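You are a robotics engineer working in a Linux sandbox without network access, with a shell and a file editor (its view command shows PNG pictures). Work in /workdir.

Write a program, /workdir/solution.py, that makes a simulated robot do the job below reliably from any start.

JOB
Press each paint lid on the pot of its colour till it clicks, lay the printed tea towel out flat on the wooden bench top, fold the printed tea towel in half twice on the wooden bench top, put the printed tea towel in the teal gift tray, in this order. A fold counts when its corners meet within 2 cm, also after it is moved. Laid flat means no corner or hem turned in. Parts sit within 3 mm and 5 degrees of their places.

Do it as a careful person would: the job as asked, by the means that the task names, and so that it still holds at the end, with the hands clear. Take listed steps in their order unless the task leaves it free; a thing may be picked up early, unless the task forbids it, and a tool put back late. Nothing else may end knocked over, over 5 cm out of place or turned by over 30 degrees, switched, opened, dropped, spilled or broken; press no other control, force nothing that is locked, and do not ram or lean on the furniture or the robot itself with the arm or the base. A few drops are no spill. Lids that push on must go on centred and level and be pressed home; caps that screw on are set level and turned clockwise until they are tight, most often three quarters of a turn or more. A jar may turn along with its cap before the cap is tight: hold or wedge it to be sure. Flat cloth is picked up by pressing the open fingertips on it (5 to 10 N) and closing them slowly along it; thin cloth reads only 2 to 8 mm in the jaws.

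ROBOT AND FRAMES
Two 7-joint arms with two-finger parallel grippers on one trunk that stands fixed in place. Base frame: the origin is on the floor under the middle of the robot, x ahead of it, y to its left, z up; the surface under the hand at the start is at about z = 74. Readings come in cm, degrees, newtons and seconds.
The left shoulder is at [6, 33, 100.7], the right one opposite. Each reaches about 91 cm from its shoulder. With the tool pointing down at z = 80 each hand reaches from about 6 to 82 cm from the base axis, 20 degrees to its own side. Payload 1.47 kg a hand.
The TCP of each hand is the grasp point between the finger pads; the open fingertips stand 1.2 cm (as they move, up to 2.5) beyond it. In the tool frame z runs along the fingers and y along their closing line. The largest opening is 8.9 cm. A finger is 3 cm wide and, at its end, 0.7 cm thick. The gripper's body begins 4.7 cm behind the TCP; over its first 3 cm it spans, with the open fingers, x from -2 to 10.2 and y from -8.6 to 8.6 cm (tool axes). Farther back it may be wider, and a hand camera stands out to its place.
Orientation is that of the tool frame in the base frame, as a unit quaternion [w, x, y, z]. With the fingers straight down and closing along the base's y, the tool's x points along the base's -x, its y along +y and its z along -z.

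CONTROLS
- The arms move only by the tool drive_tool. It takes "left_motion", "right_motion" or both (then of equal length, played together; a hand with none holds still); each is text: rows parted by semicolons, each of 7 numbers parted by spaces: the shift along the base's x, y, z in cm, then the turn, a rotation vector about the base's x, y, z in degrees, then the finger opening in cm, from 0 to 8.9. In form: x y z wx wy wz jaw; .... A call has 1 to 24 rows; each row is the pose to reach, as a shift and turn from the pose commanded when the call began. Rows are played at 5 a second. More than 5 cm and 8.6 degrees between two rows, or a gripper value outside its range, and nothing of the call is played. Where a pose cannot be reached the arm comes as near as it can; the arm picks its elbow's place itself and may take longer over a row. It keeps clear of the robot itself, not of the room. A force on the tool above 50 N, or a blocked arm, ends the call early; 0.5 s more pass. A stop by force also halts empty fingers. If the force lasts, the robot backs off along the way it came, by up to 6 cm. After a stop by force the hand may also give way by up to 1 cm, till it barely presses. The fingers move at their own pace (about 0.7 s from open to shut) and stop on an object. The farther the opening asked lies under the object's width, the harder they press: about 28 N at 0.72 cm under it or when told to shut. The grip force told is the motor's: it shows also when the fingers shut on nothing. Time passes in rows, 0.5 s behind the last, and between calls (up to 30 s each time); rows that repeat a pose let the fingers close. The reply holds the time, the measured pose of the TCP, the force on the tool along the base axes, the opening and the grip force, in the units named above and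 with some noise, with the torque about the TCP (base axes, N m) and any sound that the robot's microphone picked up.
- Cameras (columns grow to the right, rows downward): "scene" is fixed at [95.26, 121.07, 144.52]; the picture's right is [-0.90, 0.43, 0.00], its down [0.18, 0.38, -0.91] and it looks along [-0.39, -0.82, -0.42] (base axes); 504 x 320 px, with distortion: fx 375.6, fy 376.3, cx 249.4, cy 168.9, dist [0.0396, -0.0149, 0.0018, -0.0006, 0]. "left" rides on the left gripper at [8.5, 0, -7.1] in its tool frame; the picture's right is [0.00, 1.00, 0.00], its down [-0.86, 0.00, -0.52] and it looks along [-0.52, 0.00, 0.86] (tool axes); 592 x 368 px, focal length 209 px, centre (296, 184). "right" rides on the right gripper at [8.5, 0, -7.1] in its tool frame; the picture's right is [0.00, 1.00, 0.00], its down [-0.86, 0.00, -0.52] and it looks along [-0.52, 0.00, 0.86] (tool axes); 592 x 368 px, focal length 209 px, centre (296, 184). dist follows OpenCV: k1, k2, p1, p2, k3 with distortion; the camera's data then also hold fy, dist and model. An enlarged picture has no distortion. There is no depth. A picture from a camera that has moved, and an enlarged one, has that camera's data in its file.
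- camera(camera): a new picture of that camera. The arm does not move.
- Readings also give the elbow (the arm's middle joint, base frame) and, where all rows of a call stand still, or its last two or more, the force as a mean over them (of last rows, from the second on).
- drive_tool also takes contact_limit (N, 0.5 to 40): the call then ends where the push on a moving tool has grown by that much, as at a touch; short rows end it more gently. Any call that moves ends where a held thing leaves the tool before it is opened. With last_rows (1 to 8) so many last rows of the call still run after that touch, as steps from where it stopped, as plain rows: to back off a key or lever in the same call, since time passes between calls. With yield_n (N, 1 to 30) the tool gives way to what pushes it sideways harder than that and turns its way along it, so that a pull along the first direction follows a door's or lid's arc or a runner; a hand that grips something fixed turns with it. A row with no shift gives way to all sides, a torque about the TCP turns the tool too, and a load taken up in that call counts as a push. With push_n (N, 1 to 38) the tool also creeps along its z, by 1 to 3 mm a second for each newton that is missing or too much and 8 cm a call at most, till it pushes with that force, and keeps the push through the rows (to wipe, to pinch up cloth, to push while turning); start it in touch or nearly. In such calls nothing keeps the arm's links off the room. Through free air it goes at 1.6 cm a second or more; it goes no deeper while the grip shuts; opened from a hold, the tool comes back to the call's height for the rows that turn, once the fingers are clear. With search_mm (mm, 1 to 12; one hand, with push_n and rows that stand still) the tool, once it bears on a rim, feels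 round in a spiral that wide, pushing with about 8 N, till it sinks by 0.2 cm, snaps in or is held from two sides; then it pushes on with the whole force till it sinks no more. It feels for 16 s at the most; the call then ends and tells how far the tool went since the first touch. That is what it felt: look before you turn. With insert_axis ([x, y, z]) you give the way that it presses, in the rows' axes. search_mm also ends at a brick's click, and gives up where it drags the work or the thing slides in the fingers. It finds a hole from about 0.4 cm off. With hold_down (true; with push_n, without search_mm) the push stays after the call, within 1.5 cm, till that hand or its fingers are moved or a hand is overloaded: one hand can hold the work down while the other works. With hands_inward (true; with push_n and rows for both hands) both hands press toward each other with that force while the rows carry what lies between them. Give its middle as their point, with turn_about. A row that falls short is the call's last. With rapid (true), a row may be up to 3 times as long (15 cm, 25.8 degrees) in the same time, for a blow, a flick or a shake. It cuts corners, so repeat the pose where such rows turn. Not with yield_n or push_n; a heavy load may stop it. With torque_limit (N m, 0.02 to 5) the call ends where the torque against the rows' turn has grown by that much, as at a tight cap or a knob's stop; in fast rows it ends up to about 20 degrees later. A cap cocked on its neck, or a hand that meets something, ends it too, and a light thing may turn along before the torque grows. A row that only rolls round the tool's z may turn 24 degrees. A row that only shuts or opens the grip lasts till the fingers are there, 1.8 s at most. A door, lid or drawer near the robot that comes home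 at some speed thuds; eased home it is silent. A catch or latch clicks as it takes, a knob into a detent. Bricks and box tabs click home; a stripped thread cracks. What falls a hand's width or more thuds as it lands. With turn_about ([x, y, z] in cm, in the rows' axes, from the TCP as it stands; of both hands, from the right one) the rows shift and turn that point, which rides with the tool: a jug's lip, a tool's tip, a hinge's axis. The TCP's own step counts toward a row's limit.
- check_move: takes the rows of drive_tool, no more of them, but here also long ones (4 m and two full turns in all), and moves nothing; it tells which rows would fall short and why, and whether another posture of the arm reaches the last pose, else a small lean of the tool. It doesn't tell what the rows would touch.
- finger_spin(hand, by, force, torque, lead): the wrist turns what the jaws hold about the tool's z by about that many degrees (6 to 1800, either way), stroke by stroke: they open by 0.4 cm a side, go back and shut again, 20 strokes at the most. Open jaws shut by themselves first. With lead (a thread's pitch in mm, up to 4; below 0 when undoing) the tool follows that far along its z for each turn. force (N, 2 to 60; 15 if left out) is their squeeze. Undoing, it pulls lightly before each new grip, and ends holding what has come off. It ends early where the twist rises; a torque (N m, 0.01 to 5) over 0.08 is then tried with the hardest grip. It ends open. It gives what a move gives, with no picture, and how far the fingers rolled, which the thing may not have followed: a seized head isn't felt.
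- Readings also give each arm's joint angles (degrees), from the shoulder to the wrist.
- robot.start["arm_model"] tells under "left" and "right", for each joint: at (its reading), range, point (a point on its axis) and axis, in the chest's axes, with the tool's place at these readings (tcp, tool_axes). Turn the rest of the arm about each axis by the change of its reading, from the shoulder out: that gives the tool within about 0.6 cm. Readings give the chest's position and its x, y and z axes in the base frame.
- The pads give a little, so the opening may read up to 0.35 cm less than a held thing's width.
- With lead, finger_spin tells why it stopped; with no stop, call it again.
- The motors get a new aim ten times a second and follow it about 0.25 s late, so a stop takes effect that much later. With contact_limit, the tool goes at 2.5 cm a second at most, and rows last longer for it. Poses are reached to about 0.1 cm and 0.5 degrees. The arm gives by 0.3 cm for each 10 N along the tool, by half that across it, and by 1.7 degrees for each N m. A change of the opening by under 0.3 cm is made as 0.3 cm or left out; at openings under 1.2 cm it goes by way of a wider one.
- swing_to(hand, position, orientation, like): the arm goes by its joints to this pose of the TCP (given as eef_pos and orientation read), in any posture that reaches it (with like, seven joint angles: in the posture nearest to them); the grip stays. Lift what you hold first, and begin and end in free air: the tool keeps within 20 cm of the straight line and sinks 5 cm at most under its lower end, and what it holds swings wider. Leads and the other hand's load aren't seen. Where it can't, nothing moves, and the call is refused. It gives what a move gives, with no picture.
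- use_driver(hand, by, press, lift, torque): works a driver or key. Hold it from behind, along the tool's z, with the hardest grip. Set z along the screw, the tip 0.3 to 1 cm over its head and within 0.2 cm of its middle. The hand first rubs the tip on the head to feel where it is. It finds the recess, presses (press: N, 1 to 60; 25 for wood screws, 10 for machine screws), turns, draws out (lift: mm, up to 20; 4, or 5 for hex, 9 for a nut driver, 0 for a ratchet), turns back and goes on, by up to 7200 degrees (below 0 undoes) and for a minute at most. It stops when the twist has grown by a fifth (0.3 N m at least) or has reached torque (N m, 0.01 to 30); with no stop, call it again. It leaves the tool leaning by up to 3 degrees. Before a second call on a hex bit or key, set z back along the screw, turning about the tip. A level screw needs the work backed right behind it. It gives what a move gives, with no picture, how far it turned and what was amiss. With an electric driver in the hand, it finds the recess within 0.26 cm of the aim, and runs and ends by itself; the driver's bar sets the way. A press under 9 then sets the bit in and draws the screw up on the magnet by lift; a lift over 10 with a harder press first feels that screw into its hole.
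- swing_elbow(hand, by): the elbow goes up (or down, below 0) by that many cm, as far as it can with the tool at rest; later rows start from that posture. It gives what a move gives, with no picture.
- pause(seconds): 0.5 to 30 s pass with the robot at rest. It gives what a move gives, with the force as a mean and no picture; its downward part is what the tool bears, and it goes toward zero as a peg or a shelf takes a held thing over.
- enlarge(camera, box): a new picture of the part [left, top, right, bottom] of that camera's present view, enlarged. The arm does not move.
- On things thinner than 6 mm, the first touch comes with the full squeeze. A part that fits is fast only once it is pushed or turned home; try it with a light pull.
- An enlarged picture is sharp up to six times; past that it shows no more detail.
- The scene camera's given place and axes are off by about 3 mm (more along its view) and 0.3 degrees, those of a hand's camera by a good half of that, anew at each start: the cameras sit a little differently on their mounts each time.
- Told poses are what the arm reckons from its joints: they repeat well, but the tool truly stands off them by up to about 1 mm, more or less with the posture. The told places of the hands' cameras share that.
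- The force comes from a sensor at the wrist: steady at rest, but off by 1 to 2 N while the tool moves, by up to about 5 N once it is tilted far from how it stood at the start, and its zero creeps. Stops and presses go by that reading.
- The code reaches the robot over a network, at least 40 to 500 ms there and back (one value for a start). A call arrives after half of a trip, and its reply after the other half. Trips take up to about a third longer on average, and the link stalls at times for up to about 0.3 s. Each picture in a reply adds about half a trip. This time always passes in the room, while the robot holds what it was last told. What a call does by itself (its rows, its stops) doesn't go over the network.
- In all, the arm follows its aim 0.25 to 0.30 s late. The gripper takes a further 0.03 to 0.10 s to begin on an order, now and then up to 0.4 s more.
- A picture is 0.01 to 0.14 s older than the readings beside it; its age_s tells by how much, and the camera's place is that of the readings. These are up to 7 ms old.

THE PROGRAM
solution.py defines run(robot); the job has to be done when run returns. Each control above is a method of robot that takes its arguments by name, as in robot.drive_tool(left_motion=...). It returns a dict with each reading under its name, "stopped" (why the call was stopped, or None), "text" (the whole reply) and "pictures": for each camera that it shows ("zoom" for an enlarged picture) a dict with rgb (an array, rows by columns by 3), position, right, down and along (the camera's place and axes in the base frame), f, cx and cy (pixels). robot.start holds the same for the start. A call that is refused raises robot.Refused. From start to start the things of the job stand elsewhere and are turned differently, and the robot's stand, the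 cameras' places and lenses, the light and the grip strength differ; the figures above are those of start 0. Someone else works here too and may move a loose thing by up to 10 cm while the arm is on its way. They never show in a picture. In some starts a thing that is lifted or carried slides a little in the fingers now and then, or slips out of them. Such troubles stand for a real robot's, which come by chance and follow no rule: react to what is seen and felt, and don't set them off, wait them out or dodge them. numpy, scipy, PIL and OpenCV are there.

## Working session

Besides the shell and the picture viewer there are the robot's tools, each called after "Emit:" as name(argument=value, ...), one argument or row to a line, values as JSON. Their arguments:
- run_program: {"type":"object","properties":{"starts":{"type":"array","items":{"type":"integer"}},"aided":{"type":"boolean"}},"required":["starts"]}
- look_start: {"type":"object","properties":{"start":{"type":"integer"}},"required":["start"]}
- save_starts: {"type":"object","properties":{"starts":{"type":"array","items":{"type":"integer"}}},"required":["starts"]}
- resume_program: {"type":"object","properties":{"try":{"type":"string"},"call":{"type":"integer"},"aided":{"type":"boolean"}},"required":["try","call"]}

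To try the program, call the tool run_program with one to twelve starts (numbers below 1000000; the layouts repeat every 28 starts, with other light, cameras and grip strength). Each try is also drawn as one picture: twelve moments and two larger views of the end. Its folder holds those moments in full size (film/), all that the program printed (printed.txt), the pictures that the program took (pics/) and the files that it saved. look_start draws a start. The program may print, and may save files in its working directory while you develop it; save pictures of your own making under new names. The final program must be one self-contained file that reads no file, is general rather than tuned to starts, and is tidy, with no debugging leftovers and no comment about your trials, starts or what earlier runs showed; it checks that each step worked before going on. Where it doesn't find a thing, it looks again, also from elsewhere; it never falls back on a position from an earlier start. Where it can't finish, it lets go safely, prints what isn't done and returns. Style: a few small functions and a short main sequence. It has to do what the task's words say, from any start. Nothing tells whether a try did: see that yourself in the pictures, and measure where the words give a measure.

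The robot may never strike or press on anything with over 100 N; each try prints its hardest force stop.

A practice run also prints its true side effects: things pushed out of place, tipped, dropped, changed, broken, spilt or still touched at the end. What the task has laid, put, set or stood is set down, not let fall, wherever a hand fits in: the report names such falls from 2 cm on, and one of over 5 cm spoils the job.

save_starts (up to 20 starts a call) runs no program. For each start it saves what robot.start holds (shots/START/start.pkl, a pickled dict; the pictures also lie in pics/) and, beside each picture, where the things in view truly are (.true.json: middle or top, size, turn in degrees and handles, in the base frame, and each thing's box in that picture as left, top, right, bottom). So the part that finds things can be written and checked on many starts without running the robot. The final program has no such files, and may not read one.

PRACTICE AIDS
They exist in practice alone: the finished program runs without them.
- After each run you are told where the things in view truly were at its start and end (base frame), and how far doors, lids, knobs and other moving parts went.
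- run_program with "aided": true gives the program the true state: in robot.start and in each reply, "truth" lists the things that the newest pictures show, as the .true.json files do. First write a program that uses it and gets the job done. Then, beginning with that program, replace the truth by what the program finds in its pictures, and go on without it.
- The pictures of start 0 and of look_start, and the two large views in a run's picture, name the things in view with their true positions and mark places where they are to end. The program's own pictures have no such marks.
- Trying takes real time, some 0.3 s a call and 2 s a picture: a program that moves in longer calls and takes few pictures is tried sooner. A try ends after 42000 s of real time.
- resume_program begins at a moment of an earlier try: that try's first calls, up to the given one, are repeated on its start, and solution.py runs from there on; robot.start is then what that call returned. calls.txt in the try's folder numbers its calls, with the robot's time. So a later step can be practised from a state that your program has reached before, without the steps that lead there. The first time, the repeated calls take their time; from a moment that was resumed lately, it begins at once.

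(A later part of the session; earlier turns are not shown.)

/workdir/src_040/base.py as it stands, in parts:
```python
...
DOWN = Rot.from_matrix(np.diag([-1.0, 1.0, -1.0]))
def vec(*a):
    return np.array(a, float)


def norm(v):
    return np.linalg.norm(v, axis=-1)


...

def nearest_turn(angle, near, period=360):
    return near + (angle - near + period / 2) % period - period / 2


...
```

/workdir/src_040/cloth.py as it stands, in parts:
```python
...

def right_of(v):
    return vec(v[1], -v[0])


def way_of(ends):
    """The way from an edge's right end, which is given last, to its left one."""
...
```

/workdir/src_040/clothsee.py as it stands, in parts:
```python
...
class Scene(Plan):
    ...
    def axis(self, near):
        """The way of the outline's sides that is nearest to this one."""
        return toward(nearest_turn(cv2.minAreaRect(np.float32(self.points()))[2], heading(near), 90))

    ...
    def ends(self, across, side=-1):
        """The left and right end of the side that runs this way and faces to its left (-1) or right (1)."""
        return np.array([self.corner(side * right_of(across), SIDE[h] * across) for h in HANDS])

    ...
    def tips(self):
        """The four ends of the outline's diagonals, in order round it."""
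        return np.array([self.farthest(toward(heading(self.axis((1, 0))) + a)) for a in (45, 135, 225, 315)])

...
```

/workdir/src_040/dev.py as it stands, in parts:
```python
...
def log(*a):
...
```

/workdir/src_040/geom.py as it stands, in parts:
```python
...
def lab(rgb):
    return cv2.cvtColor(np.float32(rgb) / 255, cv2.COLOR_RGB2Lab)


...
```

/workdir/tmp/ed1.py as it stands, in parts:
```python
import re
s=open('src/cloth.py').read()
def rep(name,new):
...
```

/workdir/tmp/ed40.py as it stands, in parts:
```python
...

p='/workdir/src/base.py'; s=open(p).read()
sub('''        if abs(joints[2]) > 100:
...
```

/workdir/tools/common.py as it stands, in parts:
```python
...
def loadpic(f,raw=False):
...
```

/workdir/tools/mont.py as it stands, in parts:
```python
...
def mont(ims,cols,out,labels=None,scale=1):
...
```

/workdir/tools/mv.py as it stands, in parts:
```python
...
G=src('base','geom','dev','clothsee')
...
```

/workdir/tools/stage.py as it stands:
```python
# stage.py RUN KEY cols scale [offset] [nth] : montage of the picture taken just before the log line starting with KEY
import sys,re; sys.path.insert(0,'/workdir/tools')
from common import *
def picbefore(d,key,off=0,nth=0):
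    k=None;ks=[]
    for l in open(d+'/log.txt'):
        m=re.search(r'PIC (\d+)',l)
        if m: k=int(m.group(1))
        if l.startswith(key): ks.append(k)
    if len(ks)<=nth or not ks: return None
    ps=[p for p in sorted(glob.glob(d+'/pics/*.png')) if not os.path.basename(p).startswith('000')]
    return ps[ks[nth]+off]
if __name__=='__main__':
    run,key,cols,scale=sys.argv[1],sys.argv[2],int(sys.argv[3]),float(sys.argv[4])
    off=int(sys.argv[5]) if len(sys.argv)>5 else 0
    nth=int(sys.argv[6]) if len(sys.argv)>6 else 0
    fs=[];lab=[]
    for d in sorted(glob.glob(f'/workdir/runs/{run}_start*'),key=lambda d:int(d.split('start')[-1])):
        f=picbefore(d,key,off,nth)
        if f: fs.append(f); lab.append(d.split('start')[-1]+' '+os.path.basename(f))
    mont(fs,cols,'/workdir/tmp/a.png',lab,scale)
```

```bash
cd /workdir; cat > tmp/d1.py <<'E'
import sys,re,glob,numpy as np
def tw(l): return np.array([list(map(float,t.split())) for t in re.findall(r'\(([-\d. ]+)\)',l.split('TW')[1].split('xy')[0])])
def nums(l): return [float(x) for x in re.findall(r'-?\d+\.?\d*',l.split('TW')[0])]
def f(v): return '('+' '.join('%4.1f'%x for x in v)+')'
R={0:[],1:[]}
for run in sys.argv[1:]:
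  for d in sorted(glob.glob(f'/workdir/runs/{run}_start*')):
    st=None
    for l in open(d+'/log.txt'):
        if l.startswith('ENDS 1'): e0=np.array(nums(l)[2:6]).reshape(2,2); c0=tw(l); st=1
        if l.startswith('ENDS 2'): st=None
        if st and l.startswith('TAILS'): e1=np.array(nums(l)[:4]).reshape(2,2); c1=tw(l); st=2
        if st==2 and l.startswith('DOWN'): tips=np.array(nums(l)[:6]).reshape(2,3); c2=tw(l)
        if st==2 and l.startswith('LOOSE'):
            c3=tw(l); st=None
            a=(e1[0]-e1[1]); a/=np.linalg.norm(a); M=np.array([[a[1],-a[0]],a])
            a0=(e0[0]-e0[1]); a0/=np.linalg.norm(a0); M0=np.array([[-a0[1],a0[0]],a0])
            for i in (0,1):
                s=np.array([1,1-2*i])
                t=np.argmin(np.linalg.norm(c0[:,:2]-e0[i],axis=1)); b=np.argmin(np.linalg.norm(c1[:,:2]-e1[i],axis=1)+c1[:,2])
                row=np.r_[M0@(c0[t,:2]-e0[i])*s,c0[t,2], M@(c1[b,:2]-e1[i])*s,c1[b,2], M@(c3[b,:2]-c1[b,:2])*s,c3[b,2], M@(c3[t,:2]-tips[i,:2])*s,c3[t,2], M@(c3[b,:2]-c3[t,:2])*s]
                R[i].append((run+d[-3:],row))
for i in (0,1):
    print('LR'[i],'Ttrue-seen | Btrue-seen | B moved | T-tip | B-T   (out, outward side, z)')
    for n,r in R[i]: print(n,f(r[:3]),f(r[3:6]),f(r[6:9]),f(r[9:12]),f(r[12:]))
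    A=np.array([r for n,r in R[i]]); print('med   ',*[f(np.median(A,0)[k:k+3]) for k in range(0,14,3)]); m=1.48*np.median(abs(A-np.median(A,0)),0); print('mad   ',*[f(m[k:k+3]) for k in range(0,14,3)])
E
python tmp/d1.py 039 040
```

```text
L Ttrue-seen | Btrue-seen | B moved | T-tip | B-T   (out, outward side, z)
039412 ( 0.0 -0.2  0.1) (-1.5  0.2  1.5) ( 0.9  0.2  1.5) ( 3.0  1.7  1.4) ( 0.0  0.9)
039416 (-0.1  0.2  0.6) (-0.8  0.2  1.5) ( 0.6  0.3  1.1) ( 3.7  1.8  1.3) (-0.4  1.0)
039419 (-0.1 -0.2  1.2) (-0.6 -0.3  0.3) ( 0.6  0.3  0.1) ( 5.1  1.0  0.3) (-0.9  1.0)
039421 (-0.5 -0.4  0.1) (-1.3 -1.0  1.9) ( 1.2  0.4  1.5) ( 3.0  1.8  1.2) ( 0.4 -0.3)
039424 (-0.3 -0.3  1.1) (-0.9 -0.0  1.6) ( 1.3  0.1  0.2) ( 4.0  1.7  0.4) ( 0.1  0.5)
039427 (-0.5 -0.8  1.2) (-0.7 -0.9  1.7) ( 0.1 -0.0  1.6) (-3.4  1.0  1.4) ( 6.4  0.4)
039433 ( 0.2 -0.4  1.3) (-1.9 -0.1  1.5) ( 1.2 -0.2  1.5) ( 3.5  1.7  0.9) ( 0.0  0.5)
039440 (-0.2 -0.2  0.3) (-0.8  0.4  1.6) ( 0.6 -0.1  1.3) ( 3.8  1.7  1.4) (-0.3  1.0)
039444 (-0.2 -0.3  0.1) (-0.7  0.1  1.7) ( 0.8  0.3  1.7) (-0.1  1.6  0.5) ( 3.9  1.2)
039445 (-0.1 -0.5  1.2) (-1.3 -0.7  1.9) ( 0.7  0.3  1.5) ( 2.1 -0.7  2.9) ( 1.0  2.4)
039447 (-0.4 -0.7  1.1) (-1.4 -0.6  1.8) ( 1.7  0.3  1.3) ( 2.9  1.2  0.5) ( 1.0  0.9)
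040449 (-0.2 -0.5  0.6) (-0.8 -0.0  1.6) ( 0.5  0.1  1.5) ( 2.8  1.4  1.3) ( 0.5  0.4)
040449 (-0.0 -0.6  0.5) (-0.8 -0.0  1.6) ( 1.0  0.1  0.6) ( 4.1  0.6  1.9) (-0.2  1.8)
040452 (-0.1 -0.2  0.5) (-1.5  0.1  1.6) ( 1.0  0.4  1.3) ( 2.0  0.7  3.1) ( 1.1  1.9)
040452 (-0.2  0.0  0.1) (-1.6 -0.1  2.0) ( 0.6  1.5  1.3) ( 2.4  1.0  2.0) ( 0.2  1.8)
040452 ( 0.0 -0.2  0.1) (-1.4 -1.1  1.7) ( 0.5  0.4  1.6) ( 1.1  1.4  1.4) ( 1.6  0.2)
040455 (-0.2 -0.4  0.6) (-1.1  0.4  1.6) ( 0.9 -0.0  1.0) ( 3.8  1.6  1.0) (-0.4  1.4)
040455 (-0.2  0.1  0.1) (-0.1 -0.2  0.2) ( 0.0  0.0  0.1) ( 1.7  1.9  2.1) ( 1.8  0.2)
040461 (-0.4 -0.4  0.6) (-0.9 -0.2  1.5) ( 0.8  0.1  0.8) ( 3.2  1.3  0.9) ( 0.3  0.5)
040461 (-0.2 -0.3  0.2) ( 0.0 -0.0  1.1) ( 0.1  0.2  0.7) ( 2.0  1.3  2.4) ( 1.7  0.3)
040461 (-0.6 -0.4  0.1) ( 0.2 -0.5  0.1) (-0.1  0.1  0.1) ( 2.0  1.4  1.7) ( 1.7  0.1)
040468 (-0.2  0.1  1.2) (-1.3  0.0  1.6) ( 1.4 -0.1  0.5) ( 5.5  1.1  0.3) (-1.8  1.2)
040468 (-0.0 -0.4  0.1) (-0.0 -0.0  0.1) ( 0.0  0.1  0.1) ( 3.4  1.3  1.6) ( 0.1  0.9)
040472 (-0.4 -0.1  1.0) (-1.3 -0.1  1.6) ( 1.6  0.3  0.8) ( 3.7  1.9  0.7) ( 0.3  0.5)
040472 (-0.1  0.2  0.5) (-1.0  0.4  1.6) ( 1.1 -0.1  1.0) ( 3.2  2.1  1.2) ( 0.4  0.6)
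040473 ( 0.0  0.0  0.6) (-1.3  0.1  1.6) ( 0.8  0.1  1.4) ( 2.6  2.2  1.2) ( 0.5  0.4)
040473 (-0.2 -0.1  0.3) (-0.8 -0.1  1.0) ( 0.2  0.1  0.5) ( 1.7  1.9  1.9) ( 1.4  0.4)
040475 ( 0.1  0.5  0.1) (-1.0 -0.4  1.6) ( 2.5  0.7  0.6) ( 5.1  2.1  1.9) (-0.1  0.6)
040475 ( 0.1 -0.1  0.1) (-1.0 -0.1  1.3) ( 0.1  0.0  1.2) ( 2.2  2.3  1.5) ( 0.6 -0.4)
040477 ( 0.0 -0.7  0.1) (-1.0 -0.2  1.6) ( 1.4 -0.1  1.0) ( 4.0  1.4  1.3) (-0.1  0.6)
040477 ( 0.1 -0.5  0.1) (-0.3 -1.3  0.3) ( 0.1  0.7  0.1) ( 3.1  1.1  1.3) ( 0.3  0.6)
040480 (-0.1 -0.4  0.5) (-1.1 -0.3  1.6) ( 2.6  0.5  1.4) ( 5.0  1.4  1.2) ( 0.2  0.8)
040483 ( 0.0 -0.4  0.4) (-1.1 -0.0  1.6) ( 0.6  0.0  1.4) ( 2.8  1.7  1.5) ( 0.4  0.7)
040483 ( 0.2 -0.4  0.1) (-1.1 -0.1  1.5) ( 0.4  0.1  1.6) (-1.0  1.6  0.7) ( 3.9  1.3)
040489 ( 0.1 -0.9  0.5) (-0.3 -0.6  0.1) ( 0.7  0.2  0.1) ( 1.0  0.4  2.0) ( 3.0  1.3)
med    (-0.1 -0.3  0.5) (-1.0 -0.1  1.6) ( 0.7  0.1  1.1) ( 3.0  1.4  1.3) ( 0.4  0.6)
mad    ( 0.2  0.2  0.6) ( 0.4  0.3  0.1) ( 0.5  0.2  0.6) ( 1.2  0.5  0.6) ( 0.8  0.5)
R Ttrue-seen | Btrue-seen | B moved | T-tip | B-T   (out, outward side, z)
039412 ( 0.5 -1.2  0.1) ( 0.0 -0.7  0.2) ( 1.9 -0.0  0.3) ( 1.1 -0.6  1.4) ( 3.4  1.1)
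039416 ( 0.1 -0.2  0.1) (-0.3 -0.1  0.8) ( 1.2 -0.1  0.1) ( 2.1  1.4  2.1) ( 1.3 -0.1)
039419 (-0.4 -0.1  1.4) (-0.7 -0.1  1.2) ( 1.1  0.3  0.9) ( 3.4  1.7  1.0) ( 0.2 -0.4)
039421 (-0.1 -0.0  0.6) (-0.0 -0.2  0.3) ( 1.1  0.1  0.6) ( 2.3  1.8  1.6) ( 1.4 -0.7)
039424 (-0.1 -0.3  0.1) (-1.1 -0.3  1.5) ( 1.5  0.1  1.3) ( 1.8  1.3  1.9) ( 1.2  0.0)
039427 ( 0.2 -0.2  0.7) (-0.3 -0.6  0.1) ( 0.3  0.5  0.1) ( 2.4  0.3  3.8) (-0.0  1.2)
039433 (-0.2 -1.1  1.4) (-0.5 -0.6  1.6) ( 0.7  0.0  1.0) ( 2.6  0.4  0.7) ( 0.8  0.5)
039440 (-0.8 -0.6  1.8) ( 0.3 -0.5  0.1) ( 0.9  0.1  0.1) ( 3.0  1.5  0.2) ( 0.8 -0.4)
039444 (-0.1 -0.2  0.1) ( 0.2 -0.4  0.1) ( 1.4 -0.3  0.1) ( 1.8  1.5  1.7) ( 2.3 -0.7)
039445 (-0.0 -0.2  0.1) (-0.6  0.2  0.8) ( 0.4 -0.1  0.1) ( 1.3  1.2  0.7) ( 0.9  0.1)
039447 (-0.0 -0.2  0.1) (-0.9 -0.5  1.5) ( 1.4  0.1  1.4) ( 1.8  1.8  2.1) ( 1.3 -0.5)
040449 (-0.1 -0.5  0.6) ( 0.4 -0.7  0.5) ( 1.3  0.0  0.4) ( 1.8  0.1  1.5) ( 2.5  0.3)
040449 (-0.2 -0.9  0.1) ( 0.1 -1.3  0.4) ( 2.0  0.1  0.1) ( 2.1 -0.0  1.6) ( 2.6  0.4)
040452 (-0.4 -0.3  1.3) (-0.7 -0.4  1.6) ( 2.6 -0.0  1.5) (-3.6  0.8  1.1) ( 7.8  0.1)
040452 (-0.2 -0.3  0.1) (-0.7 -0.3  1.5) ( 2.2 -0.2  1.2) ( 1.6  1.1  1.5) ( 2.4 -1.2)
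040452 (-0.8 -0.7  1.0) (-0.9 -0.5  1.6) ( 1.6 -0.3  1.3) ( 2.2  0.6  0.6) ( 1.0  0.2)
040455 (-0.6 -0.4  0.1) (-0.3 -0.6  1.1) ( 2.1  0.0  0.1) ( 2.9  1.3  1.2) ( 1.5  0.0)
040455 ( 0.0  0.2  0.2) (-0.4 -2.2  1.3) ( 0.8  0.0  0.9) ( 2.7  1.9  1.7) ( 0.3 -2.7)
040461 (-0.8 -1.0  0.8) (-0.4 -0.1  0.7) ( 1.5  0.1  0.1) ( 2.8  0.7  0.4) ( 0.8  0.5)
040461 (-0.2 -0.4  0.1) (-0.3 -0.5  0.3) ( 0.1  0.2  0.2) ( 2.2  1.2  1.4) ( 0.1 -0.8)
040461 (-0.2 -0.6  0.1) (-0.1 -0.7  0.1) ( 0.1  0.2  0.2) ( 1.4  1.6  2.0) ( 1.1 -1.1)
040468 ( 0.0  0.0  0.2) (-0.7 -0.2  1.4) ( 1.1  0.1  0.1) ( 2.7  1.4  1.5) ( 0.2  0.0)
040468 ( 0.0  0.1  1.1) (-1.8 -0.5  1.3) ( 2.1  0.0  1.4) ( 3.0  1.7  1.1) (-0.2 -0.8)
040472 (-0.1 -0.1  0.1) (-0.2 -0.6  0.6) ( 1.8  0.2  0.4) ( 2.5  1.5  1.7) ( 1.6 -0.5)
040472 ( 0.1 -0.4  0.1) (-0.4 -0.5  1.2) ( 1.8  0.1  0.9) ( 2.2  1.2  1.9) ( 1.7  0.0)
040473 (-0.3 -0.2  1.4) (-0.0 -0.7  0.7) ( 1.0 -0.1  0.1) ( 2.3  1.5  0.2) ( 1.3 -0.9)
040473 ( 0.0 -0.1  0.5) (-0.9 -1.0  0.8) ( 0.1  0.1  0.7) ( 2.6  1.4  2.3) (-0.9 -0.9)
040475 ( 0.2 -0.0  0.2) (-0.1 -0.8  0.7) ( 0.2  0.4  0.6) ( 2.1  1.9  2.0) ( 0.5 -0.7)
040475 ( 0.2 -0.5  0.4) (-0.4 -0.7  0.1) ( 0.4 -0.0  0.1) ( 1.8  1.1  1.2) ( 0.6 -0.7)
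040477 ( 0.1 -0.0  0.1) (-0.8 -0.2  1.6) ( 1.5  0.2  0.8) ( 2.5  1.6  1.7) ( 0.7 -0.3)
040477 (-0.9 -0.7  2.0) (-1.2 -0.4  1.6) ( 2.7 -0.1  1.4) ( 1.3  0.8  0.3) ( 2.6  0.2)
040480 (-0.3 -1.2  1.0) (-0.0 -0.9  1.3) ( 1.0  0.3  1.2) ( 2.3  0.3  0.6) ( 1.3  0.2)
040483 (-0.0  0.2  0.2) ( 0.1 -0.5  0.1) ( 0.9  0.1  0.1) ( 2.0  1.6  2.2) ( 1.5 -0.6)
040483 (-0.9 -0.1  0.5) (-0.5 -0.2  1.5) ( 1.8  0.0  1.3) ( 1.7  1.3  1.2) ( 2.2  0.3)
040489 (-0.3 -0.0  0.9) ( 0.8 -0.6  0.1) ( 0.0  0.1  0.1) ( 1.8  1.8  0.6) ( 1.5 -0.9)
med    (-0.1 -0.2  0.2) (-0.4 -0.5  0.8) ( 1.2  0.1  0.4) ( 2.2  1.3  1.5) ( 1.3 -0.3)
mad    ( 0.3  0.3  0.1) ( 0.5  0.3  0.9) ( 0.9  0.1  0.4) ( 0.6  0.5  0.6) ( 0.8  0.7)
```

```bash
cd /workdir; cat > tmp/d2.py <<'E'
import sys,re,glob,numpy as np
def tw(l): return np.array([list(map(float,t.split())) for t in re.findall(r'\(([-\d. ]+)\)',l.split('TW')[1].split('xy')[0])])
def nums(l): return [float(x) for x in re.findall(r'-?\d+\.?\d*',l.split('TW')[0])]
def f(v): return '('+' '.join('%4.1f'%x for x in v)+')'
for run in sys.argv[1:]:
  for d in sorted(glob.glob(f'/workdir/runs/{run}_start*')):
    st=None; n=0
    for l in open(d+'/log.txt'):
        if l.startswith('VIEW_flat'): cf=tw(l)
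        if l.startswith('ENDS 1'): e0=np.array(nums(l)[2:6]).reshape(2,2); c0=tw(l); st=1
        if l.startswith('ENDS 2'): st=None
        if st and l.startswith('TAILS'): e1=np.array(nums(l)[:4]).reshape(2,2); c1=tw(l); st=2
        if st==2 and l.startswith('DOWN'): tips=np.array(nums(l)[:6]).reshape(2,3); c2=tw(l)
        if st==2 and l.startswith('LOOSE'):
            c3=tw(l); st=None; out=[]
            for i in (0,1):
                b=np.argmin(np.linalg.norm(c1[:,:2]-e1[i],axis=1)+c1[:,2]); t=np.argmin(np.linalg.norm(c0[:,:2]-e0[i],axis=1))
                out+=['LR'[i],'x %.0f drag %5.1f'%(c1[b,0],c1[b,0]-c0[b,0]),'down %4.1f rel %4.1f'%(c2[b,0]-c1[b,0],c3[b,0]-c2[b,0]),'T-tip',f(c2[t]-tips[i]+(0,0,74))]
            print(run+d[-3:],n,*out); n+=1
E
python tmp/d2.py 039 040
```

```text
039412 0 L x 54 drag -19.9 down -0.7 rel  1.6 T-tip (-0.2  1.6 -0.1) R x 58 drag -18.5 down  1.8 rel  0.1 T-tip (-0.0  0.3 -0.0)
039416 0 L x 55 drag -19.8 down -0.5 rel  1.1 T-tip (-0.3  1.8  0.1) R x 57 drag -18.4 down  1.1 rel  0.1 T-tip ( 0.1 -1.6 -0.0)
039419 0 L x 61 drag -24.9 down -0.3 rel  0.9 T-tip (-0.0  1.6  1.0) R x 60 drag -24.4 down  0.4 rel  0.7 T-tip (-0.1 -1.6  1.4)
039421 0 L x 58 drag -24.6 down  0.0 rel  1.2 T-tip (-0.1  1.3  0.1) R x 63 drag -22.2 down  1.1 rel  0.0 T-tip ( 0.1 -1.7 -0.0)
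039424 0 L x 56 drag -22.4 down  0.0 rel  1.3 T-tip (-0.1  1.4  1.2) R x 57 drag -22.0 down  1.5 rel  0.0 T-tip ( 0.1 -1.4  0.0)
039427 0 L x 55 drag -23.5 down -0.4 rel  0.5 T-tip (-0.1  0.9  1.8) R x 58 drag -21.9 down -0.1 rel  0.4 T-tip ( 0.1 -1.5  1.4)
039433 0 L x 53 drag -20.6 down  0.0 rel  1.2 T-tip (-0.3  1.8  1.5) R x 57 drag -18.4 down  0.0 rel  0.7 T-tip (-0.1  0.1  1.4)
039440 0 L x 56 drag -19.1 down -0.7 rel  1.3 T-tip (-0.2  1.5 -0.0) R x 57 drag -16.9 down  0.9 rel  0.0 T-tip ( 0.1 -0.6  2.5)
039444 0 L x 55 drag -19.5 down  0.7 rel  0.1 T-tip (-0.2  1.6 -0.2) R x 58 drag -17.5 down  1.4 rel  0.0 T-tip ( 0.2 -1.5 -0.0)
039445 0 L x 58 drag -25.9 down  0.3 rel  0.4 T-tip (-0.1  1.9  1.1) R x 61 drag -25.8 down  0.1 rel  0.3 T-tip ( 0.0 -1.4 -0.1)
039447 0 L x 60 drag -22.7 down  0.1 rel  1.6 T-tip (-0.0  1.0  1.2) R x 62 drag -21.8 down  1.4 rel  0.0 T-tip ( 0.1 -1.8 -0.0)
040449 0 L x 59 drag -24.4 down  0.0 rel  0.5 T-tip (-0.2  1.4 -0.0) R x 64 drag -22.1 down  1.0 rel  0.3 T-tip (-0.0  0.0  0.3)
040449 1 L x 59 drag -24.3 down -0.2 rel  1.2 T-tip (-0.2  1.2  0.2) R x 62 drag -22.7 down  2.0 rel  0.0 T-tip (-0.0 -0.4  0.2)
040452 0 L x 54 drag -23.7 down  0.4 rel  0.6 T-tip (-0.1  1.3  1.4) R x 56 drag -22.3 down  2.6 rel  0.0 T-tip ( 0.1 -1.0  1.8)
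040452 1 L x 55 drag -23.8 down -0.1 rel  0.6 T-tip (-0.3  1.6 -0.1) R x 57 drag -22.3 down  1.5 rel  0.7 T-tip ( 0.0 -1.2  0.1)
040452 2 L x 55 drag -22.9 down -0.1 rel  0.6 T-tip (-0.1  1.6 -0.1) R x 56 drag -22.0 down  0.9 rel  0.7 T-tip ( 0.0 -0.6  1.1)
040455 0 L x 53 drag -24.8 down -0.1 rel  1.0 T-tip (-0.2  0.7  1.1) R x 59 drag -21.2 down  1.7 rel  0.4 T-tip ( 0.2 -1.2  0.9)
040455 1 L x 56 drag -22.8 down  0.0 rel  0.0 T-tip (-0.2  2.1 -0.1) R x 56 drag -23.6 down -0.1 rel  0.9 T-tip ( 0.0 -1.8 -0.0)
040461 0 L x 56 drag -19.4 down -0.2 rel  1.0 T-tip (-0.1  1.0  1.2) R x 57 drag -18.5 down  1.4 rel  0.1 T-tip ( 0.0 -0.3  2.0)
040461 1 L x 58 drag -17.8 down  0.0 rel  0.1 T-tip (-0.2  1.4  0.0) R x 58 drag -18.0 down  0.0 rel  0.1 T-tip (-0.3 -1.3  0.1)
040461 2 L x 57 drag -18.1 down -0.1 rel  0.0 T-tip (-0.1  1.7 -0.0) R x 57 drag -18.6 down  0.1 rel  0.0 T-tip ( 0.0 -1.6 -0.0)
040468 0 L x 55 drag -19.8 down  0.1 rel  1.3 T-tip (-0.1  1.1  2.6) R x 57 drag -18.5 down  0.3 rel  0.8 T-tip ( 0.0 -1.5 -0.1)
040468 1 L x 56 drag -18.2 down  0.1 rel -0.1 T-tip (-0.2  1.4  0.1) R x 57 drag -17.0 down  0.1 rel  2.0 T-tip ( 0.1 -1.8  1.8)
040472 0 L x 57 drag -18.1 down  0.3 rel  1.3 T-tip (-0.1  1.7  1.2) R x 58 drag -18.0 down  1.7 rel  0.1 T-tip ( 0.0 -1.6  0.0)
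040472 1 L x 55 drag -20.0 down  0.0 rel  1.1 T-tip ( 0.0  0.8  2.4) R x 58 drag -18.2 down  1.7 rel  0.1 T-tip ( 0.1 -1.3  0.0)
040473 0 L x 60 drag -23.6 down -0.2 rel  1.0 T-tip (-0.2  1.6  0.8) R x 63 drag -21.0 down  0.0 rel  1.0 T-tip ( 0.1 -1.5  1.5)
040473 1 L x 61 drag -23.0 down  0.0 rel  0.2 T-tip (-0.2  1.7  0.1) R x 62 drag -22.3 down  0.0 rel  0.1 T-tip ( 0.0 -1.8  0.1)
040475 0 L x 60 drag -24.8 down -0.3 rel  2.8 T-tip (-0.3  2.2  0.1) R x 63 drag -22.5 down  0.3 rel -0.1 T-tip ( 0.1 -1.8  0.0)
040475 1 L x 62 drag -23.6 down  0.0 rel  0.1 T-tip (-0.1  2.3  2.0) R x 62 drag -22.1 down  0.1 rel  0.3 T-tip (-0.1 -1.3  1.1)
040477 0 L x 59 drag -24.5 down  0.0 rel  1.4 T-tip (-0.2  1.1  0.0) R x 62 drag -21.9 down  1.0 rel  0.5 T-tip ( 0.1 -1.7 -0.1)
040477 1 L x 60 drag -24.3 down -0.3 rel  0.4 T-tip (-0.1  1.3  0.0) R x 62 drag -21.7 down  1.9 rel  0.8 T-tip (-0.0 -0.4  2.1)
040480 0 L x 57 drag -24.1 down -0.1 rel  2.7 T-tip (-0.1  1.3  0.1) R x 56 drag -22.1 down  0.8 rel  0.2 T-tip (-0.0  0.3  1.8)
040483 0 L x 54 drag -25.4 down -0.1 rel  0.7 T-tip (-0.2  1.4 -0.0) R x 58 drag -23.5 down  0.7 rel  0.2 T-tip ( 0.1 -1.9 -0.0)
040483 1 L x 52 drag -25.3 down  0.0 rel  0.4 T-tip (-0.4  1.4 -0.1) R x 58 drag -22.5 down  1.3 rel  0.5 T-tip (-0.0 -0.6  1.0)
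040489 0 L x 58 drag -17.4 down  0.7 rel  0.0 T-tip (-0.0  0.0  1.3) R x 58 drag -17.8 down  0.0 rel  0.0 T-tip (-0.0 -1.7  1.3)
```

```bash
cd /workdir; cat tools/mv.py; cat > tmp/d3.py <<'E'
import sys; sys.path.insert(0,'/workdir/tools')
from mv import *
def tw(l): return np.array([list(map(float,t.split())) for t in re.findall(r'\(([-\d. ]+)\)',l.split('TW')[1].split('xy')[0])])
for run in sys.argv[1:]:
  for d in sorted(glob.glob(f'/workdir/runs/{run}_start*')):
    ps=[p for p in sorted(glob.glob(d+'/pics/*.png')) if not os.path.basename(p).startswith('000')]
    for l in open(d+'/log.txt'):
        m=re.search(r'PIC (\d+)',l)
        if m: k=int(m.group(1))
        if l.startswith('CHECK att'): print('  --')
        if l.startswith('VIEW_flat') and 'TW' in l:
            S=G['Scene'](loadpic(ps[k]),74.2)
            s=S.stars
            if len(s)!=25: continue
            ax=S.axis((1,0)); u=s@ax; o=np.argsort(u).reshape(5,5); o=np.array([r[np.argsort(s[r,1])] for r in o]); g=s[o]
            hd=lambda v: np.degrees(np.arctan2(v[1],v[0]))
            rows=[hd(np.polyfit(range(5),g[i],1)[0])-90 for i in range(5)]; cols=[hd(np.polyfit(range(5),g[:,j],1)[0]) for j in range(5)]
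            c=tw(l); m=c.mean(0); oo=[int(np.argmax((c-m)[:,:2]@v)) for v in ((1,-1),(-1,-1),(-1,1),(1,1))]
            e=S.ends(S.axis((0,1)),1)
            print(run+d[-3:],l.split()[1:3],oo,'rows',np.round(rows,1),'long %.1f shear %.1f'%(np.mean(cols),np.mean(rows)-np.mean(cols)),'far edge %.1f'%(hd(e[0]-e[1])-90))
E
python tmp/d3.py 039 040
```

```text
# mv.py RUN start:KEY[:off[:nth]],... cols scale [z] [x0 y0 x1 y1]: plan views with masks, corners, truth
import sys; sys.path.insert(0,'/workdir/tools')
from stage import *
G=src('base','geom','dev','clothsee')
def edge_of(d):
    for l in open(d+'/log.txt'):
        if l.startswith('BENCH'): return float(l.split()[3])
    return 22.3
def truth_of(f):
    d=os.path.dirname(os.path.dirname(f))
    ps=[p for p in sorted(glob.glob(d+'/pics/*.png')) if not os.path.basename(p).startswith('000')]
    t=d+'/truth%03d.json'%ps.index(f)
    return {x['name']:x for x in json.load(open(t))} if os.path.exists(t) else {}
def draw(f,z=74.2,area=((12,-55),(100,45)),edge=None,cell=0.2):
    d=os.path.dirname(os.path.dirname(f))
    pic=loadpic(f); S=G['Scene'](pic,z,((max(area[0][0],edge or edge_of(d)),area[0][1]),area[1]),cell)
    im=np.uint8(S.rgb[:,:,::-1]).copy()
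    P=lambda xy:tuple(int(round(v)) for v in ((np.array(xy[:2])-S.low)/S.cell)[::-1])
    cs,_=cv2.findContours(np.uint8(S.cloth),cv2.RETR_LIST,cv2.CHAIN_APPROX_NONE); cv2.drawContours(im,cs,-1,(0,255,0),1)
    try:
        for c in S.corners(1):
            col=(0,0,255) if c.flaw<.25 else (0,160,255)
            cv2.line(im,P(c.xy),P(c.xy+c.long*6),col,1); cv2.line(im,P(c.xy),P(c.xy+c.short*3),col,1)
    except Exception as e: print(e)
    for c in truth_of(f).get('printed tea towel',{}).get('own_corners',[]): cv2.circle(im,P(c),3,(255,0,255),1)
    return im[::-1,::-1].copy()
if __name__=='__main__':
    run,keys,cols,scale=sys.argv[1:5]
    z=float(sys.argv[5]) if len(sys.argv)>5 else 74.2
    area=((12,-55),(100,45)) if len(sys.argv)<7 else np.array(list(map(float,sys.argv[6:10]))).reshape(2,2)
    ims=[];lab=[]
    for k in keys.split(','):
        a=k.split(':'); d=f'/workdir/runs/{run}_start{a[0]}' if run!='-' else glob.glob(f'/workdir/runs/{a[0]}_*')[0]
        f=picbefore(d,a[1],*map(int,a[2:]))
        if f: ims.append(draw(f,z,area)); lab.append(k)
    mont(ims,int(cols),'/workdir/tmp/a.png',lab,float(scale))Traceback (most recent call last):
  File "/workdir/tmp/d3.py", line 19, in <module>
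    e=S.ends(S.axis((0,1)),1)
  File "<string>", line 424, in ends
NameError: name 'right_of' is not defined
```

```bash
cd /workdir; python - <<'E'
import re
s=open('src/cloth.py').read()
t='''def right_of(v):
    return vec(v[1], -v[0])


'''
s=s.replace(t,''); open('src/cloth.py','w').write(s)
b=open('src/base.py').read(); b=b.replace('def nearest_turn(',t+'def nearest_turn('); open('src/base.py','w').write(b)
E
python tmp/d3.py 039 040
```

```text
039412 ['3', 'True'] [0, 3, 2, 1] rows [-0.6 -0.4  0.  -0.7 -1.4] long -2.0 shear 1.4 far edge -0.3
039416 ['1', 'True'] [3, 0, 1, 2] rows [-0.1 -0.5 -1.4 -0.9 -0.8] long 1.6 shear -2.4 far edge -0.9
039416 ['2', 'False'] [0, 3, 2, 1] rows [-1.2 -1.4 -1.  -1.9 -3. ] long -3.1 shear 1.4 far edge -3.0
039416 ['4', 'True'] [0, 3, 2, 1] rows [ 0.3 -0.   0.4 -0.2 -0.6] long -1.3 shear 1.3 far edge -0.2
039417 ['3', 'True'] [2, 1, 0, 3] rows [-1.1 -1.  -0.6 -1.3 -1.5] long -1.6 shear 0.5 far edge -0.9
039417 ['4', 'True'] [1, 2, 3, 0] rows [2.2 2.1 1.8 2.4 2.5] long 3.2 shear -1.0 far edge 2.2
039419 ['2', 'True'] [1, 2, 3, 0] rows [-3.4 -3.5 -3.9 -2.9 -1.6] long -0.7 shear -2.3 far edge -1.2
039419 ['3', 'True'] [2, 1, 0, 3] rows [-3.2 -2.8 -1.9 -2.3 -2.2] long -3.9 shear 1.5 far edge -1.9
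039421 ['2', 'True'] [0, 3, 2, 1] rows [ 0.2  0.2  0.7 -0.2 -0.7] long -1.5 shear 1.5 far edge 0.2
039424 ['1', 'True'] [3, 0, 1, 2] rows [ 0.5  0.1 -0.7 -0.3 -0.8] long 1.6 shear -1.8 far edge 2.1
039424 ['2', 'True'] [0, 3, 2, 1] rows [-0.   0.   0.5 -0.2 -0.3] long -1.6 shear 1.6 far edge 0.5
039427 ['3', 'True'] [2, 1, 0, 3] rows [1.3 1.6 2.2 2.5 3. ] long 0.6 shear 1.5 far edge 2.0
039427 ['4', 'True'] [1, 2, 3, 0] rows [1.5 1.6 1.2 1.9 2. ] long 2.7 shear -1.0 far edge 3.1
039433 ['6', 'True'] [0, 3, 2, 1] rows [ 0.2  0.2  0.7 -0.1 -0.2] long -1.1 shear 1.2 far edge 0.6
039440 ['1', 'False'] [3, 0, 1, 2] rows [1.5 1.2 0.5 1.  1.3] long 2.5 shear -1.4 far edge 1.7
039440 ['2', 'True'] [0, 3, 2, 1] rows [-3.  -3.  -2.4 -3.1 -3.3] long -3.8 shear 0.8 far edge -1.9
039444 ['1', 'True'] [3, 0, 1, 2] rows [-3.7 -4.1 -4.8 -4.2 -3.7] long -2.5 shear -1.6 far edge -3.6
039444 ['2', 'True'] [0, 3, 2, 1] rows [-1.4 -1.5 -1.  -1.6 -2.1] long -2.9 shear 1.4 far edge -0.5
039445 ['5', 'True'] [1, 2, 3, 0] rows [4.3 4.2 3.8 4.4 4.5] long 5.1 shear -0.8 far edge 4.1
039447 ['2', 'True'] [0, 3, 2, 1] rows [-0.5 -0.4  0.  -0.9 -0.8] long -1.8 shear 1.3 far edge -0.3
  --
040449 ['1', 'True'] [3, 0, 1, 2] rows [-0.3 -0.7 -1.6 -1.2 -1. ] long 0.3 shear -1.3 far edge -1.4
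040449 ['2', 'True'] [0, 3, 2, 1] rows [5.2 5.3 5.8 4.9 4.2] long 2.9 shear 2.2 far edge 3.0
  --
040449 ['4', 'False'] [3, 0, 1, 2] rows [ 0.5  0.1 -0.4 -0.1 -4. ] long 2.1 shear -2.9 far edge 2.2
040449 ['5', 'True'] [0, 3, 2, 1] rows [-0.6 -0.4 -0.  -0.7 -0.6] long -1.9 shear 1.4 far edge 0.2
  --
  --
040452 ['2', 'True'] [0, 3, 2, 1] rows [-0.2 -0.3  0.3 -0.4 -0.3] long -1.8 shear 1.6 far edge -0.2
  --
040452 ['3', 'True'] [0, 3, 2, 1] rows [1.  1.4 1.6 0.8 0.6] long -0.7 shear 1.8 far edge 0.5
  --
040452 ['3', 'True'] [0, 3, 2, 1] rows [0.3 0.3 0.9 0.1 0.2] long -0.7 shear 1.1 far edge -0.3
  --
  --
040455 ['2', 'True'] [0, 3, 2, 1] rows [2.3 2.1 2.4 1.9 1.7] long 0.5 shear 1.6 far edge 3.0
  --
040455 ['2', 'False'] [0, 3, 2, 1] rows [5.7 5.1 5.3 4.9 4.5] long 3.3 shear 1.8 far edge 4.5
040455 ['3', 'True'] [3, 0, 1, 2] rows [5.2 4.9 4.4 4.4 3.9] long 6.8 shear -2.3 far edge 3.0
  --
  --
040461 ['1', 'True'] [3, 0, 1, 2] rows [ 0.3 -0.4 -1.  -0.7 -0.5] long 2.0 shear -2.4 far edge 0.9
040461 ['2', 'True'] [0, 3, 2, 1] rows [ 0.2  0.1  0.5 -0.1 -0.4] long -1.3 shear 1.4 far edge -0.4
  --
040461 ['2', 'True'] [3, 0, 1, 2] rows [ 0.3  0.  -1.  -0.9 -0.8] long 2.0 shear -2.5 far edge 0.3
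040461 ['3', 'True'] [3, 0, 1, 2] rows [ 0.3  0.1 -1.  -0.9 -0.8] long 2.0 shear -2.5 far edge 0.3
  --
040461 ['2', 'True'] [3, 0, 1, 2] rows [ 0.6  0.5 -0.4  0.   0.2] long 2.1 shear -1.9 far edge 0.3
  --
  --
040468 ['1', 'True'] [3, 0, 1, 2] rows [-2.  -2.5 -3.2 -3.  -2.2] long -0.1 shear -2.5 far edge -0.9
040468 ['2', 'True'] [0, 3, 2, 1] rows [ 0.3  0.4  0.8  0.2 -0. ] long -1.1 shear 1.5 far edge 0.2
  --
040468 ['4', 'True'] [2, 1, 0, 3] rows [1.6 1.9 2.8 2.6 2.3] long 0.2 shear 2.0 far edge 1.7
  --
  --
040472 ['1', 'True'] [3, 0, 1, 2] rows [-5.  -5.6 -6.5 -6.1 -5.2] long -1.9 shear -3.8 far edge -0.9
040472 ['2', 'True'] [0, 3, 2, 1] rows [-0.1  0.   0.5 -0.2 -0.4] long -1.5 shear 1.5 far edge -0.2
  --
040472 ['2', 'True'] [0, 3, 2, 1] rows [ 0.   0.2  0.6  0.  -0.4] long -1.8 shear 1.9 far edge 0.2
  --
  --
040473 ['2', 'True'] [0, 3, 2, 1] rows [-0.1 -0.   0.5 -0.4 -0.8] long -1.6 shear 1.5 far edge -0.4
  --
040473 ['2', 'False'] [0, 3, 2, 1] rows [-7.4 -7.3 -6.7 -7.4 -6.9] long -7.6 shear 0.4 far edge -7.1
040473 ['3', 'True'] [3, 0, 1, 2] rows [ 0.1 -0.2 -0.8 -0.5 -0.4] long 0.7 shear -1.1 far edge 0.5
  --
040473 ['2', 'True'] [1, 2, 3, 0] rows [ 0.1  0.  -0.4  0.1  0.4] long 1.9 shear -1.9 far edge 0.1
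  --
040475 ['3', 'True'] [2, 1, 0, 3] rows [-0.3 -0.2  0.6  0.2  0.1] long -1.3 shear 1.4 far edge -0.2
  --
040475 ['4', 'True'] [3, 0, 1, 2] rows [-1.9 -2.6 -3.3 -2.9 -2.3] long -0.5 shear -2.1 far edge -2.3
  --
  --
040477 ['2', 'True'] [3, 0, 1, 2] rows [-2.3 -2.5 -3.3 -2.7 -1.8] long -0.5 shear -2.0 far edge -1.4
040477 ['3', 'True'] [0, 3, 2, 1] rows [-0.7 -0.6 -0.2 -0.8 -0.9] long -2.1 shear 1.5 far edge 0.5
  --
040477 ['3', 'True'] [0, 3, 2, 1] rows [-0.6 -0.5  0.1 -0.3 -0.5] long -2.5 shear 2.1 far edge -1.2
  --
  --
040480 ['4', 'True'] [3, 0, 1, 2] rows [ 0.1 -0.5 -1.3 -0.7 -0.8] long 0.6 shear -1.3 far edge -0.9
040480 ['5', 'True'] [0, 3, 2, 1] rows [-4.9 -4.8 -4.3 -4.9 -5.1] long -6.0 shear 1.2 far edge -4.8
  --
  --
040483 ['1', 'False'] [3, 0, 1, 2] rows [1.2 1.4 0.6 1.6 1. ] long 3.1 shear -1.9 far edge 0.7
040483 ['2', 'True'] [0, 3, 2, 1] rows [2.9 3.2 3.5 2.6 1.7] long 1.6 shear 1.2 far edge 2.2
  --
040483 ['3', 'True'] [0, 3, 2, 1] rows [2.2 2.3 2.9 2.5 2.4] long 0.5 shear 1.9 far edge 2.7
  --
  --
040489 ['3', 'False'] [3, 0, 1, 2] rows [1.7 1.2 0.4 0.4 0.4] long 2.3 shear -1.4 far edge 0.8
040489 ['4', 'False'] [0, 3, 2, 1] rows [ 0.2  0.1  0.6 -0.2 -0.4] long -1.6 shear 1.6 far edge -0.1
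040489 ['6', 'False'] [0, 3, 2, 1] rows [ 0.2  0.3  0.6 -0.  -0.3] long -1.3 shear 1.4 far edge 0.1
040489 ['9', 'True'] [2, 1, 0, 3] rows [-3.  -2.8 -2.1 -2.1 -1.6] long -2.9 shear 0.6 far edge -3.7
040489 ['10', 'True'] [1, 2, 3, 0] rows [-0.6 -0.6 -1.1 -0.2 -0.2] long 0.9 shear -1.5 far edge -0.6
  --
```

```bash
cd /workdir; cat > tmp/d4.py <<'E'
import sys,re,glob,numpy as np
def tw(l): return np.array([list(map(float,t.split())) for t in re.findall(r'\(([-\d. ]+)\)',l.split('TW')[1].split('xy')[0])])
def nums(l): return [float(x) for x in re.findall(r'-?\d+\.?\d*',l.split('TW')[0])]
def f(v): return '('+' '.join('%4.1f'%x for x in v)+')'
A=[]
print('frame: toward hems, toward open selvedge.  L1,L2 - seen | L1 move to DOWN, to LOOSE | L3,L4 - left tip at DOWN | at LOOSE')
for run in sys.argv[1:]:
  for d in sorted(glob.glob(f'/workdir/runs/{run}_start*')):
    st=None; n=0
    for l in open(d+'/log.txt'):
        if l.startswith('VIEW_flat') and 'TW' in l: c=tw(l); m=c.mean(0); o=[int(np.argmax((c-m)[:,:2]@v)) for v in ((1,-1),(-1,-1),(-1,1),(1,1))]
        if l.startswith('ENDS 2'): e0=np.array(nums(l)[2:6]).reshape(2,2); c0=tw(l)[o]; st=1
        if l.startswith(('ENDS 1','ENDS 4')): st=None
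        if st and l.startswith('TAILS'): e1=np.array(nums(l)[:4]).reshape(2,2); c1=tw(l)[o]; st=2
        if st==2 and l.startswith('DOWN'): tips=np.array(nums(l)[:6]).reshape(2,3)-(0,0,74); c2=tw(l)[o]
        if st==2 and l.startswith('LOOSE'):
            c3=tw(l)[o]; st=None
            a=(e1[0]-e1[1]); a/=np.linalg.norm(a); M=np.array([[a[0],a[1],0],[a[1],-a[0],0],[0,0,1]]); E=np.r_[e1[0],0]
            row=[M@(c1[0]-E),M@(c1[1]-E),(M@(c2[0]-c1[0]))[:2],(M@(c3[0]-c2[0]))[:2],M@(c2[2]-tips[0]),M@(c2[3]-tips[0]),M@(c3[2]-tips[0]*(1,1,0)),M@(c3[3]-tips[0]*(1,1,0))]
            print(run+d[-3:],'%3.0f'%np.degrees(np.arctan2(a[1],a[0])),*map(f,row)); A.append(np.concatenate(row))
A=np.array(A); k=np.cumsum([0,3,3,2,2,3,3,3,3])
for nm,m in (('med',np.median(A,0)),('mad',1.48*np.median(abs(A-np.median(A,0)),0))): print('%-10s'%nm,*[f(m[a:b]) for a,b in zip(k,k[1:])])
E
python tmp/d4.py 039 040
```

```text
frame: toward hems, toward open selvedge.  L1,L2 - seen | L1 move to DOWN, to LOOSE | L3,L4 - left tip at DOWN | at LOOSE
039416   5 ( 0.6 -0.8  0.1) (-1.0 -0.6  2.0) ( 0.4  1.3) (-0.2 -0.1) (-0.0  0.5  2.5) (-0.1  1.9  1.7) ( 3.2  2.4  0.3) (-0.4  2.1  5.0)
039419  10 ( 0.0 -0.9  1.0) (-0.4 -0.4  1.0) ( 0.3  0.1) ( 0.2 -0.3) (-0.1  1.1  0.0) (-0.1  0.8 -0.1) (-0.1  2.1  1.5) (-0.9  1.8  1.5)
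039421  10 ( 0.5 -0.4  0.6) (-0.9  0.0  1.5) (-0.0  0.2) ( 0.1 -0.1) ( 0.0  1.6  1.6) (-0.1  2.3  1.5) ( 1.4  2.5  0.4) ( 1.5  2.5  0.6)
039424  11 ( 0.1  0.2  1.3) (-1.0 -0.2  1.9) ( 0.0  0.0) ( 0.4 -0.2) (-0.1  2.1  1.5) (-0.0  2.3  1.3) ( 1.8  2.3  0.6) ( 1.4  2.3  1.0)
039427  10 (-1.5 -0.9  0.1) (-0.6 -2.0  3.4) (-0.0  0.1) ( 0.3 -0.0) (-7.5  0.5 -0.6) (-0.2  1.3  1.3) (-7.4  0.4  0.5) ( 1.5  1.8  0.9)
039433   3 (-0.2 -0.2  1.1) (-0.9 -0.7  0.7) ( 0.3  0.0) (-0.1  0.1) (-0.0  1.7  0.1) ( 0.1  3.0  1.2) (-0.2  1.7  0.7) ( 0.7  3.0  0.9)
039440   6 ( 0.5 -0.3  0.1) (-0.4  0.0  0.2) ( 0.0  0.0) (-0.0  0.1) ( 0.0  0.5  2.4) ( 0.1  2.7  1.6) ( 2.9  1.2  0.8) ( 1.5  2.7  1.0)
039444   7 ( 0.6 -0.2  0.1) (-0.7  0.3  1.5) (-0.0  0.1) ( 0.0 -0.1) (-9.0 -2.4 -0.4) (-0.0  2.3  1.3) (-9.0 -2.4  0.5) ( 1.6  1.7  0.7)
039445  13 (-0.4  0.3  0.1) (-1.2  0.1  0.8) ( 0.1  0.1) ( 0.3 -0.2) ( 0.1 -1.0  0.8) (-0.0  2.5  0.9) ( 3.2  0.4  2.5) ( 1.1  3.0  1.1)
039447   8 (-0.3 -0.7  1.4) (-1.7 -0.2  2.0) (-0.1 -0.0) ( 1.3  0.1) (-0.0  1.5  0.0) (-0.0  1.6  1.7) ( 0.7  2.2  1.4) ( 1.1  3.2  1.9)
040449   5 ( 0.2 -0.6  0.1) (-1.5 -1.0  1.7) ( 0.0  0.0) ( 1.6 -0.2) (-0.1  0.2  2.7) (-0.0  2.0  1.7) ( 3.8  2.6  1.3) ( 2.2  3.1  1.3)
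040452  16 ( 0.1 -1.2  1.2) (-2.5 -0.3  1.5) ( 0.1 -0.1) ( 0.3  0.1) (-0.1 -0.2  2.6) (-0.2  0.7  1.2) ( 2.9  1.6  0.4) ( 1.1  2.3  1.8)
040455  13 ( 0.4 -0.4  0.1) (-1.2 -0.3  1.2) ( 0.0  0.0) ( 1.0 -0.2) (-0.3 -1.1  1.1) (-0.2  1.5  1.9) ( 3.2 -1.2  2.9) ( 2.6  1.8  1.8)
040461   3 ( 0.4 -0.3  0.2) (-0.7  0.7  2.0) (-0.0  0.3) ( 0.0  0.0) (-0.1  1.3  2.2) (-0.1  1.8  0.2) ( 2.2  3.0  0.8) ( 0.7  2.6  1.7)
040468  12 (-0.8 -0.4  1.5) (-0.7  0.2  1.1) ( 0.1  0.7) ( 0.5  0.2) (-0.0  0.7  2.6) (-0.1  1.6 -0.1) ( 2.1  3.1  0.8) (-0.4  1.8  2.2)
040472   8 ( 0.6 -0.3  0.4) (-1.0 -0.3  1.7) (-0.1  0.5) (-0.0  0.1) (-0.0  2.0  1.3) ( 0.0  2.1  1.1) ( 1.8  2.7  1.9) ( 1.1  2.4  0.7)
040475   6 ( 0.4 -1.1  0.1) (-0.0 -0.6  1.3) ( 0.7  1.3) ( 0.7 -0.2) (-0.1  1.1  1.6) (-0.2  1.3  1.3) ( 2.9  0.9  3.5) (-0.6  1.7  1.2)
040477  12 ( 0.2  0.4  0.6) (-0.3  0.2  1.8) (-0.0  0.6) ( 0.2  0.1) (-0.1  0.8  2.3) (-0.3  2.2  1.6) ( 2.7  3.1  3.3) ( 2.1  2.2  3.0)
med        ( 0.2 -0.4  0.3) (-0.9 -0.2  1.5) ( 0.0  0.1) ( 0.3 -0.1) (-0.1  0.7  1.5) (-0.1  1.9  1.3) ( 2.2  2.2  0.8) ( 1.1  2.3  1.2)
mad        ( 0.4  0.4  0.3) ( 0.4  0.5  0.6) ( 0.1  0.1) ( 0.4  0.2) ( 0.1  1.0  1.4) ( 0.1  0.5  0.5) ( 1.4  1.1  0.7) ( 0.6  0.7  0.7)
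```

```bash
cd /workdir; cat tools/stage.py | head -30; cat tools/zm.py
```

```text
# stage.py RUN KEY cols scale [offset] [nth] : montage of the picture taken just before the log line starting with KEY
import sys,re; sys.path.insert(0,'/workdir/tools')
from common import *
def picbefore(d,key,off=0,nth=0):
    k=None;ks=[]
    for l in open(d+'/log.txt'):
        m=re.search(r'PIC (\d+)',l)
        if m: k=int(m.group(1))
        if l.startswith(key): ks.append(k)
    if len(ks)<=nth or not ks: return None
    ps=[p for p in sorted(glob.glob(d+'/pics/*.png')) if not os.path.basename(p).startswith('000')]
    return ps[ks[nth]+off]
if __name__=='__main__':
    run,key,cols,scale=sys.argv[1],sys.argv[2],int(sys.argv[3]),float(sys.argv[4])
    off=int(sys.argv[5]) if len(sys.argv)>5 else 0
    nth=int(sys.argv[6]) if len(sys.argv)>6 else 0
    fs=[];lab=[]
    for d in sorted(glob.glob(f'/workdir/runs/{run}_start*'),key=lambda d:int(d.split('start')[-1])):
        f=picbefore(d,key,off,nth)
        if f: fs.append(f); lab.append(d.split('start')[-1]+' '+os.path.basename(f))
    mont(fs,cols,'/workdir/tmp/a.png',lab,scale)
# zm.py RUN starts KEY:off:nth,... scale : rows = starts
import sys; sys.path.insert(0,'/workdir/tools')
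from stage import *
run,starts,keys,scale=sys.argv[1:5]
ims=[];lab=[]
for s in starts.split(','):
    for k in keys.split(','):
        a=k.split(':'); f=picbefore(f'/workdir/runs/{run}_start{s}',a[0],*map(int,a[1:]))
        im=cv2.imread(f) if f else np.zeros((368,592,3),np.uint8)
        im=cv2.resize(im,(592,368))
        if len(sys.argv)>5:
            l,t,r,b=map(int,sys.argv[5].split(',')); im=im[t:b,l:r]
        ims.append(im); lab.append(s+' '+k)
mont(ims,len(keys.split(',')),'/workdir/tmp/a.png',lab,float(scale))
```

```bash
cd /workdir; cat > tmp/v1.py <<'E'
import sys; sys.path.insert(0,'/workdir/tools')
from stage import *
# run:start:hand:nth fold-1 (edge, down, loose)
ims=[];lab=[]
for k in sys.argv[1].split(','):
    run,s,h,n=k.split(':'); d=f'/workdir/runs/{run}_start{s}'; n=int(n)
    ps=[p for p in sorted(glob.glob(d+'/pics/*.png')) if not os.path.basename(p).startswith('000')]
    st=0; got=[]; cur=[]
    for l in open(d+'/log.txt'):
        m=re.search(r'PIC (\d+)',l)
        if m: kk=int(m.group(1))
        if l.startswith('ENDS 1'): st=1; cur=[kk]
        if l.startswith(('ENDS 2','ENDS 4')): st=0
        if st and l.startswith(('Z_edge','Z_down','Z_loose')): cur.append(kk)
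        if st and l.startswith('LOOSE'): got.append(cur); st=0
    for j,kk in enumerate(got[n]):
        im=cv2.imread(ps[kk-(h=='L')])
        if j==0: im=im[90:290,136:456]
        ims.append(cv2.resize(im,(400,250))); lab.append(k+' '+['before','held','down','loose'][j])
mont(ims,4,'/workdir/tmp/a.png',lab,1.0)
E
python tmp/v1.py 039:427:L:0,039:444:L:0,040:452:R:0,040:483:L:1,040:489:L:0
```

```text
(no output)
```

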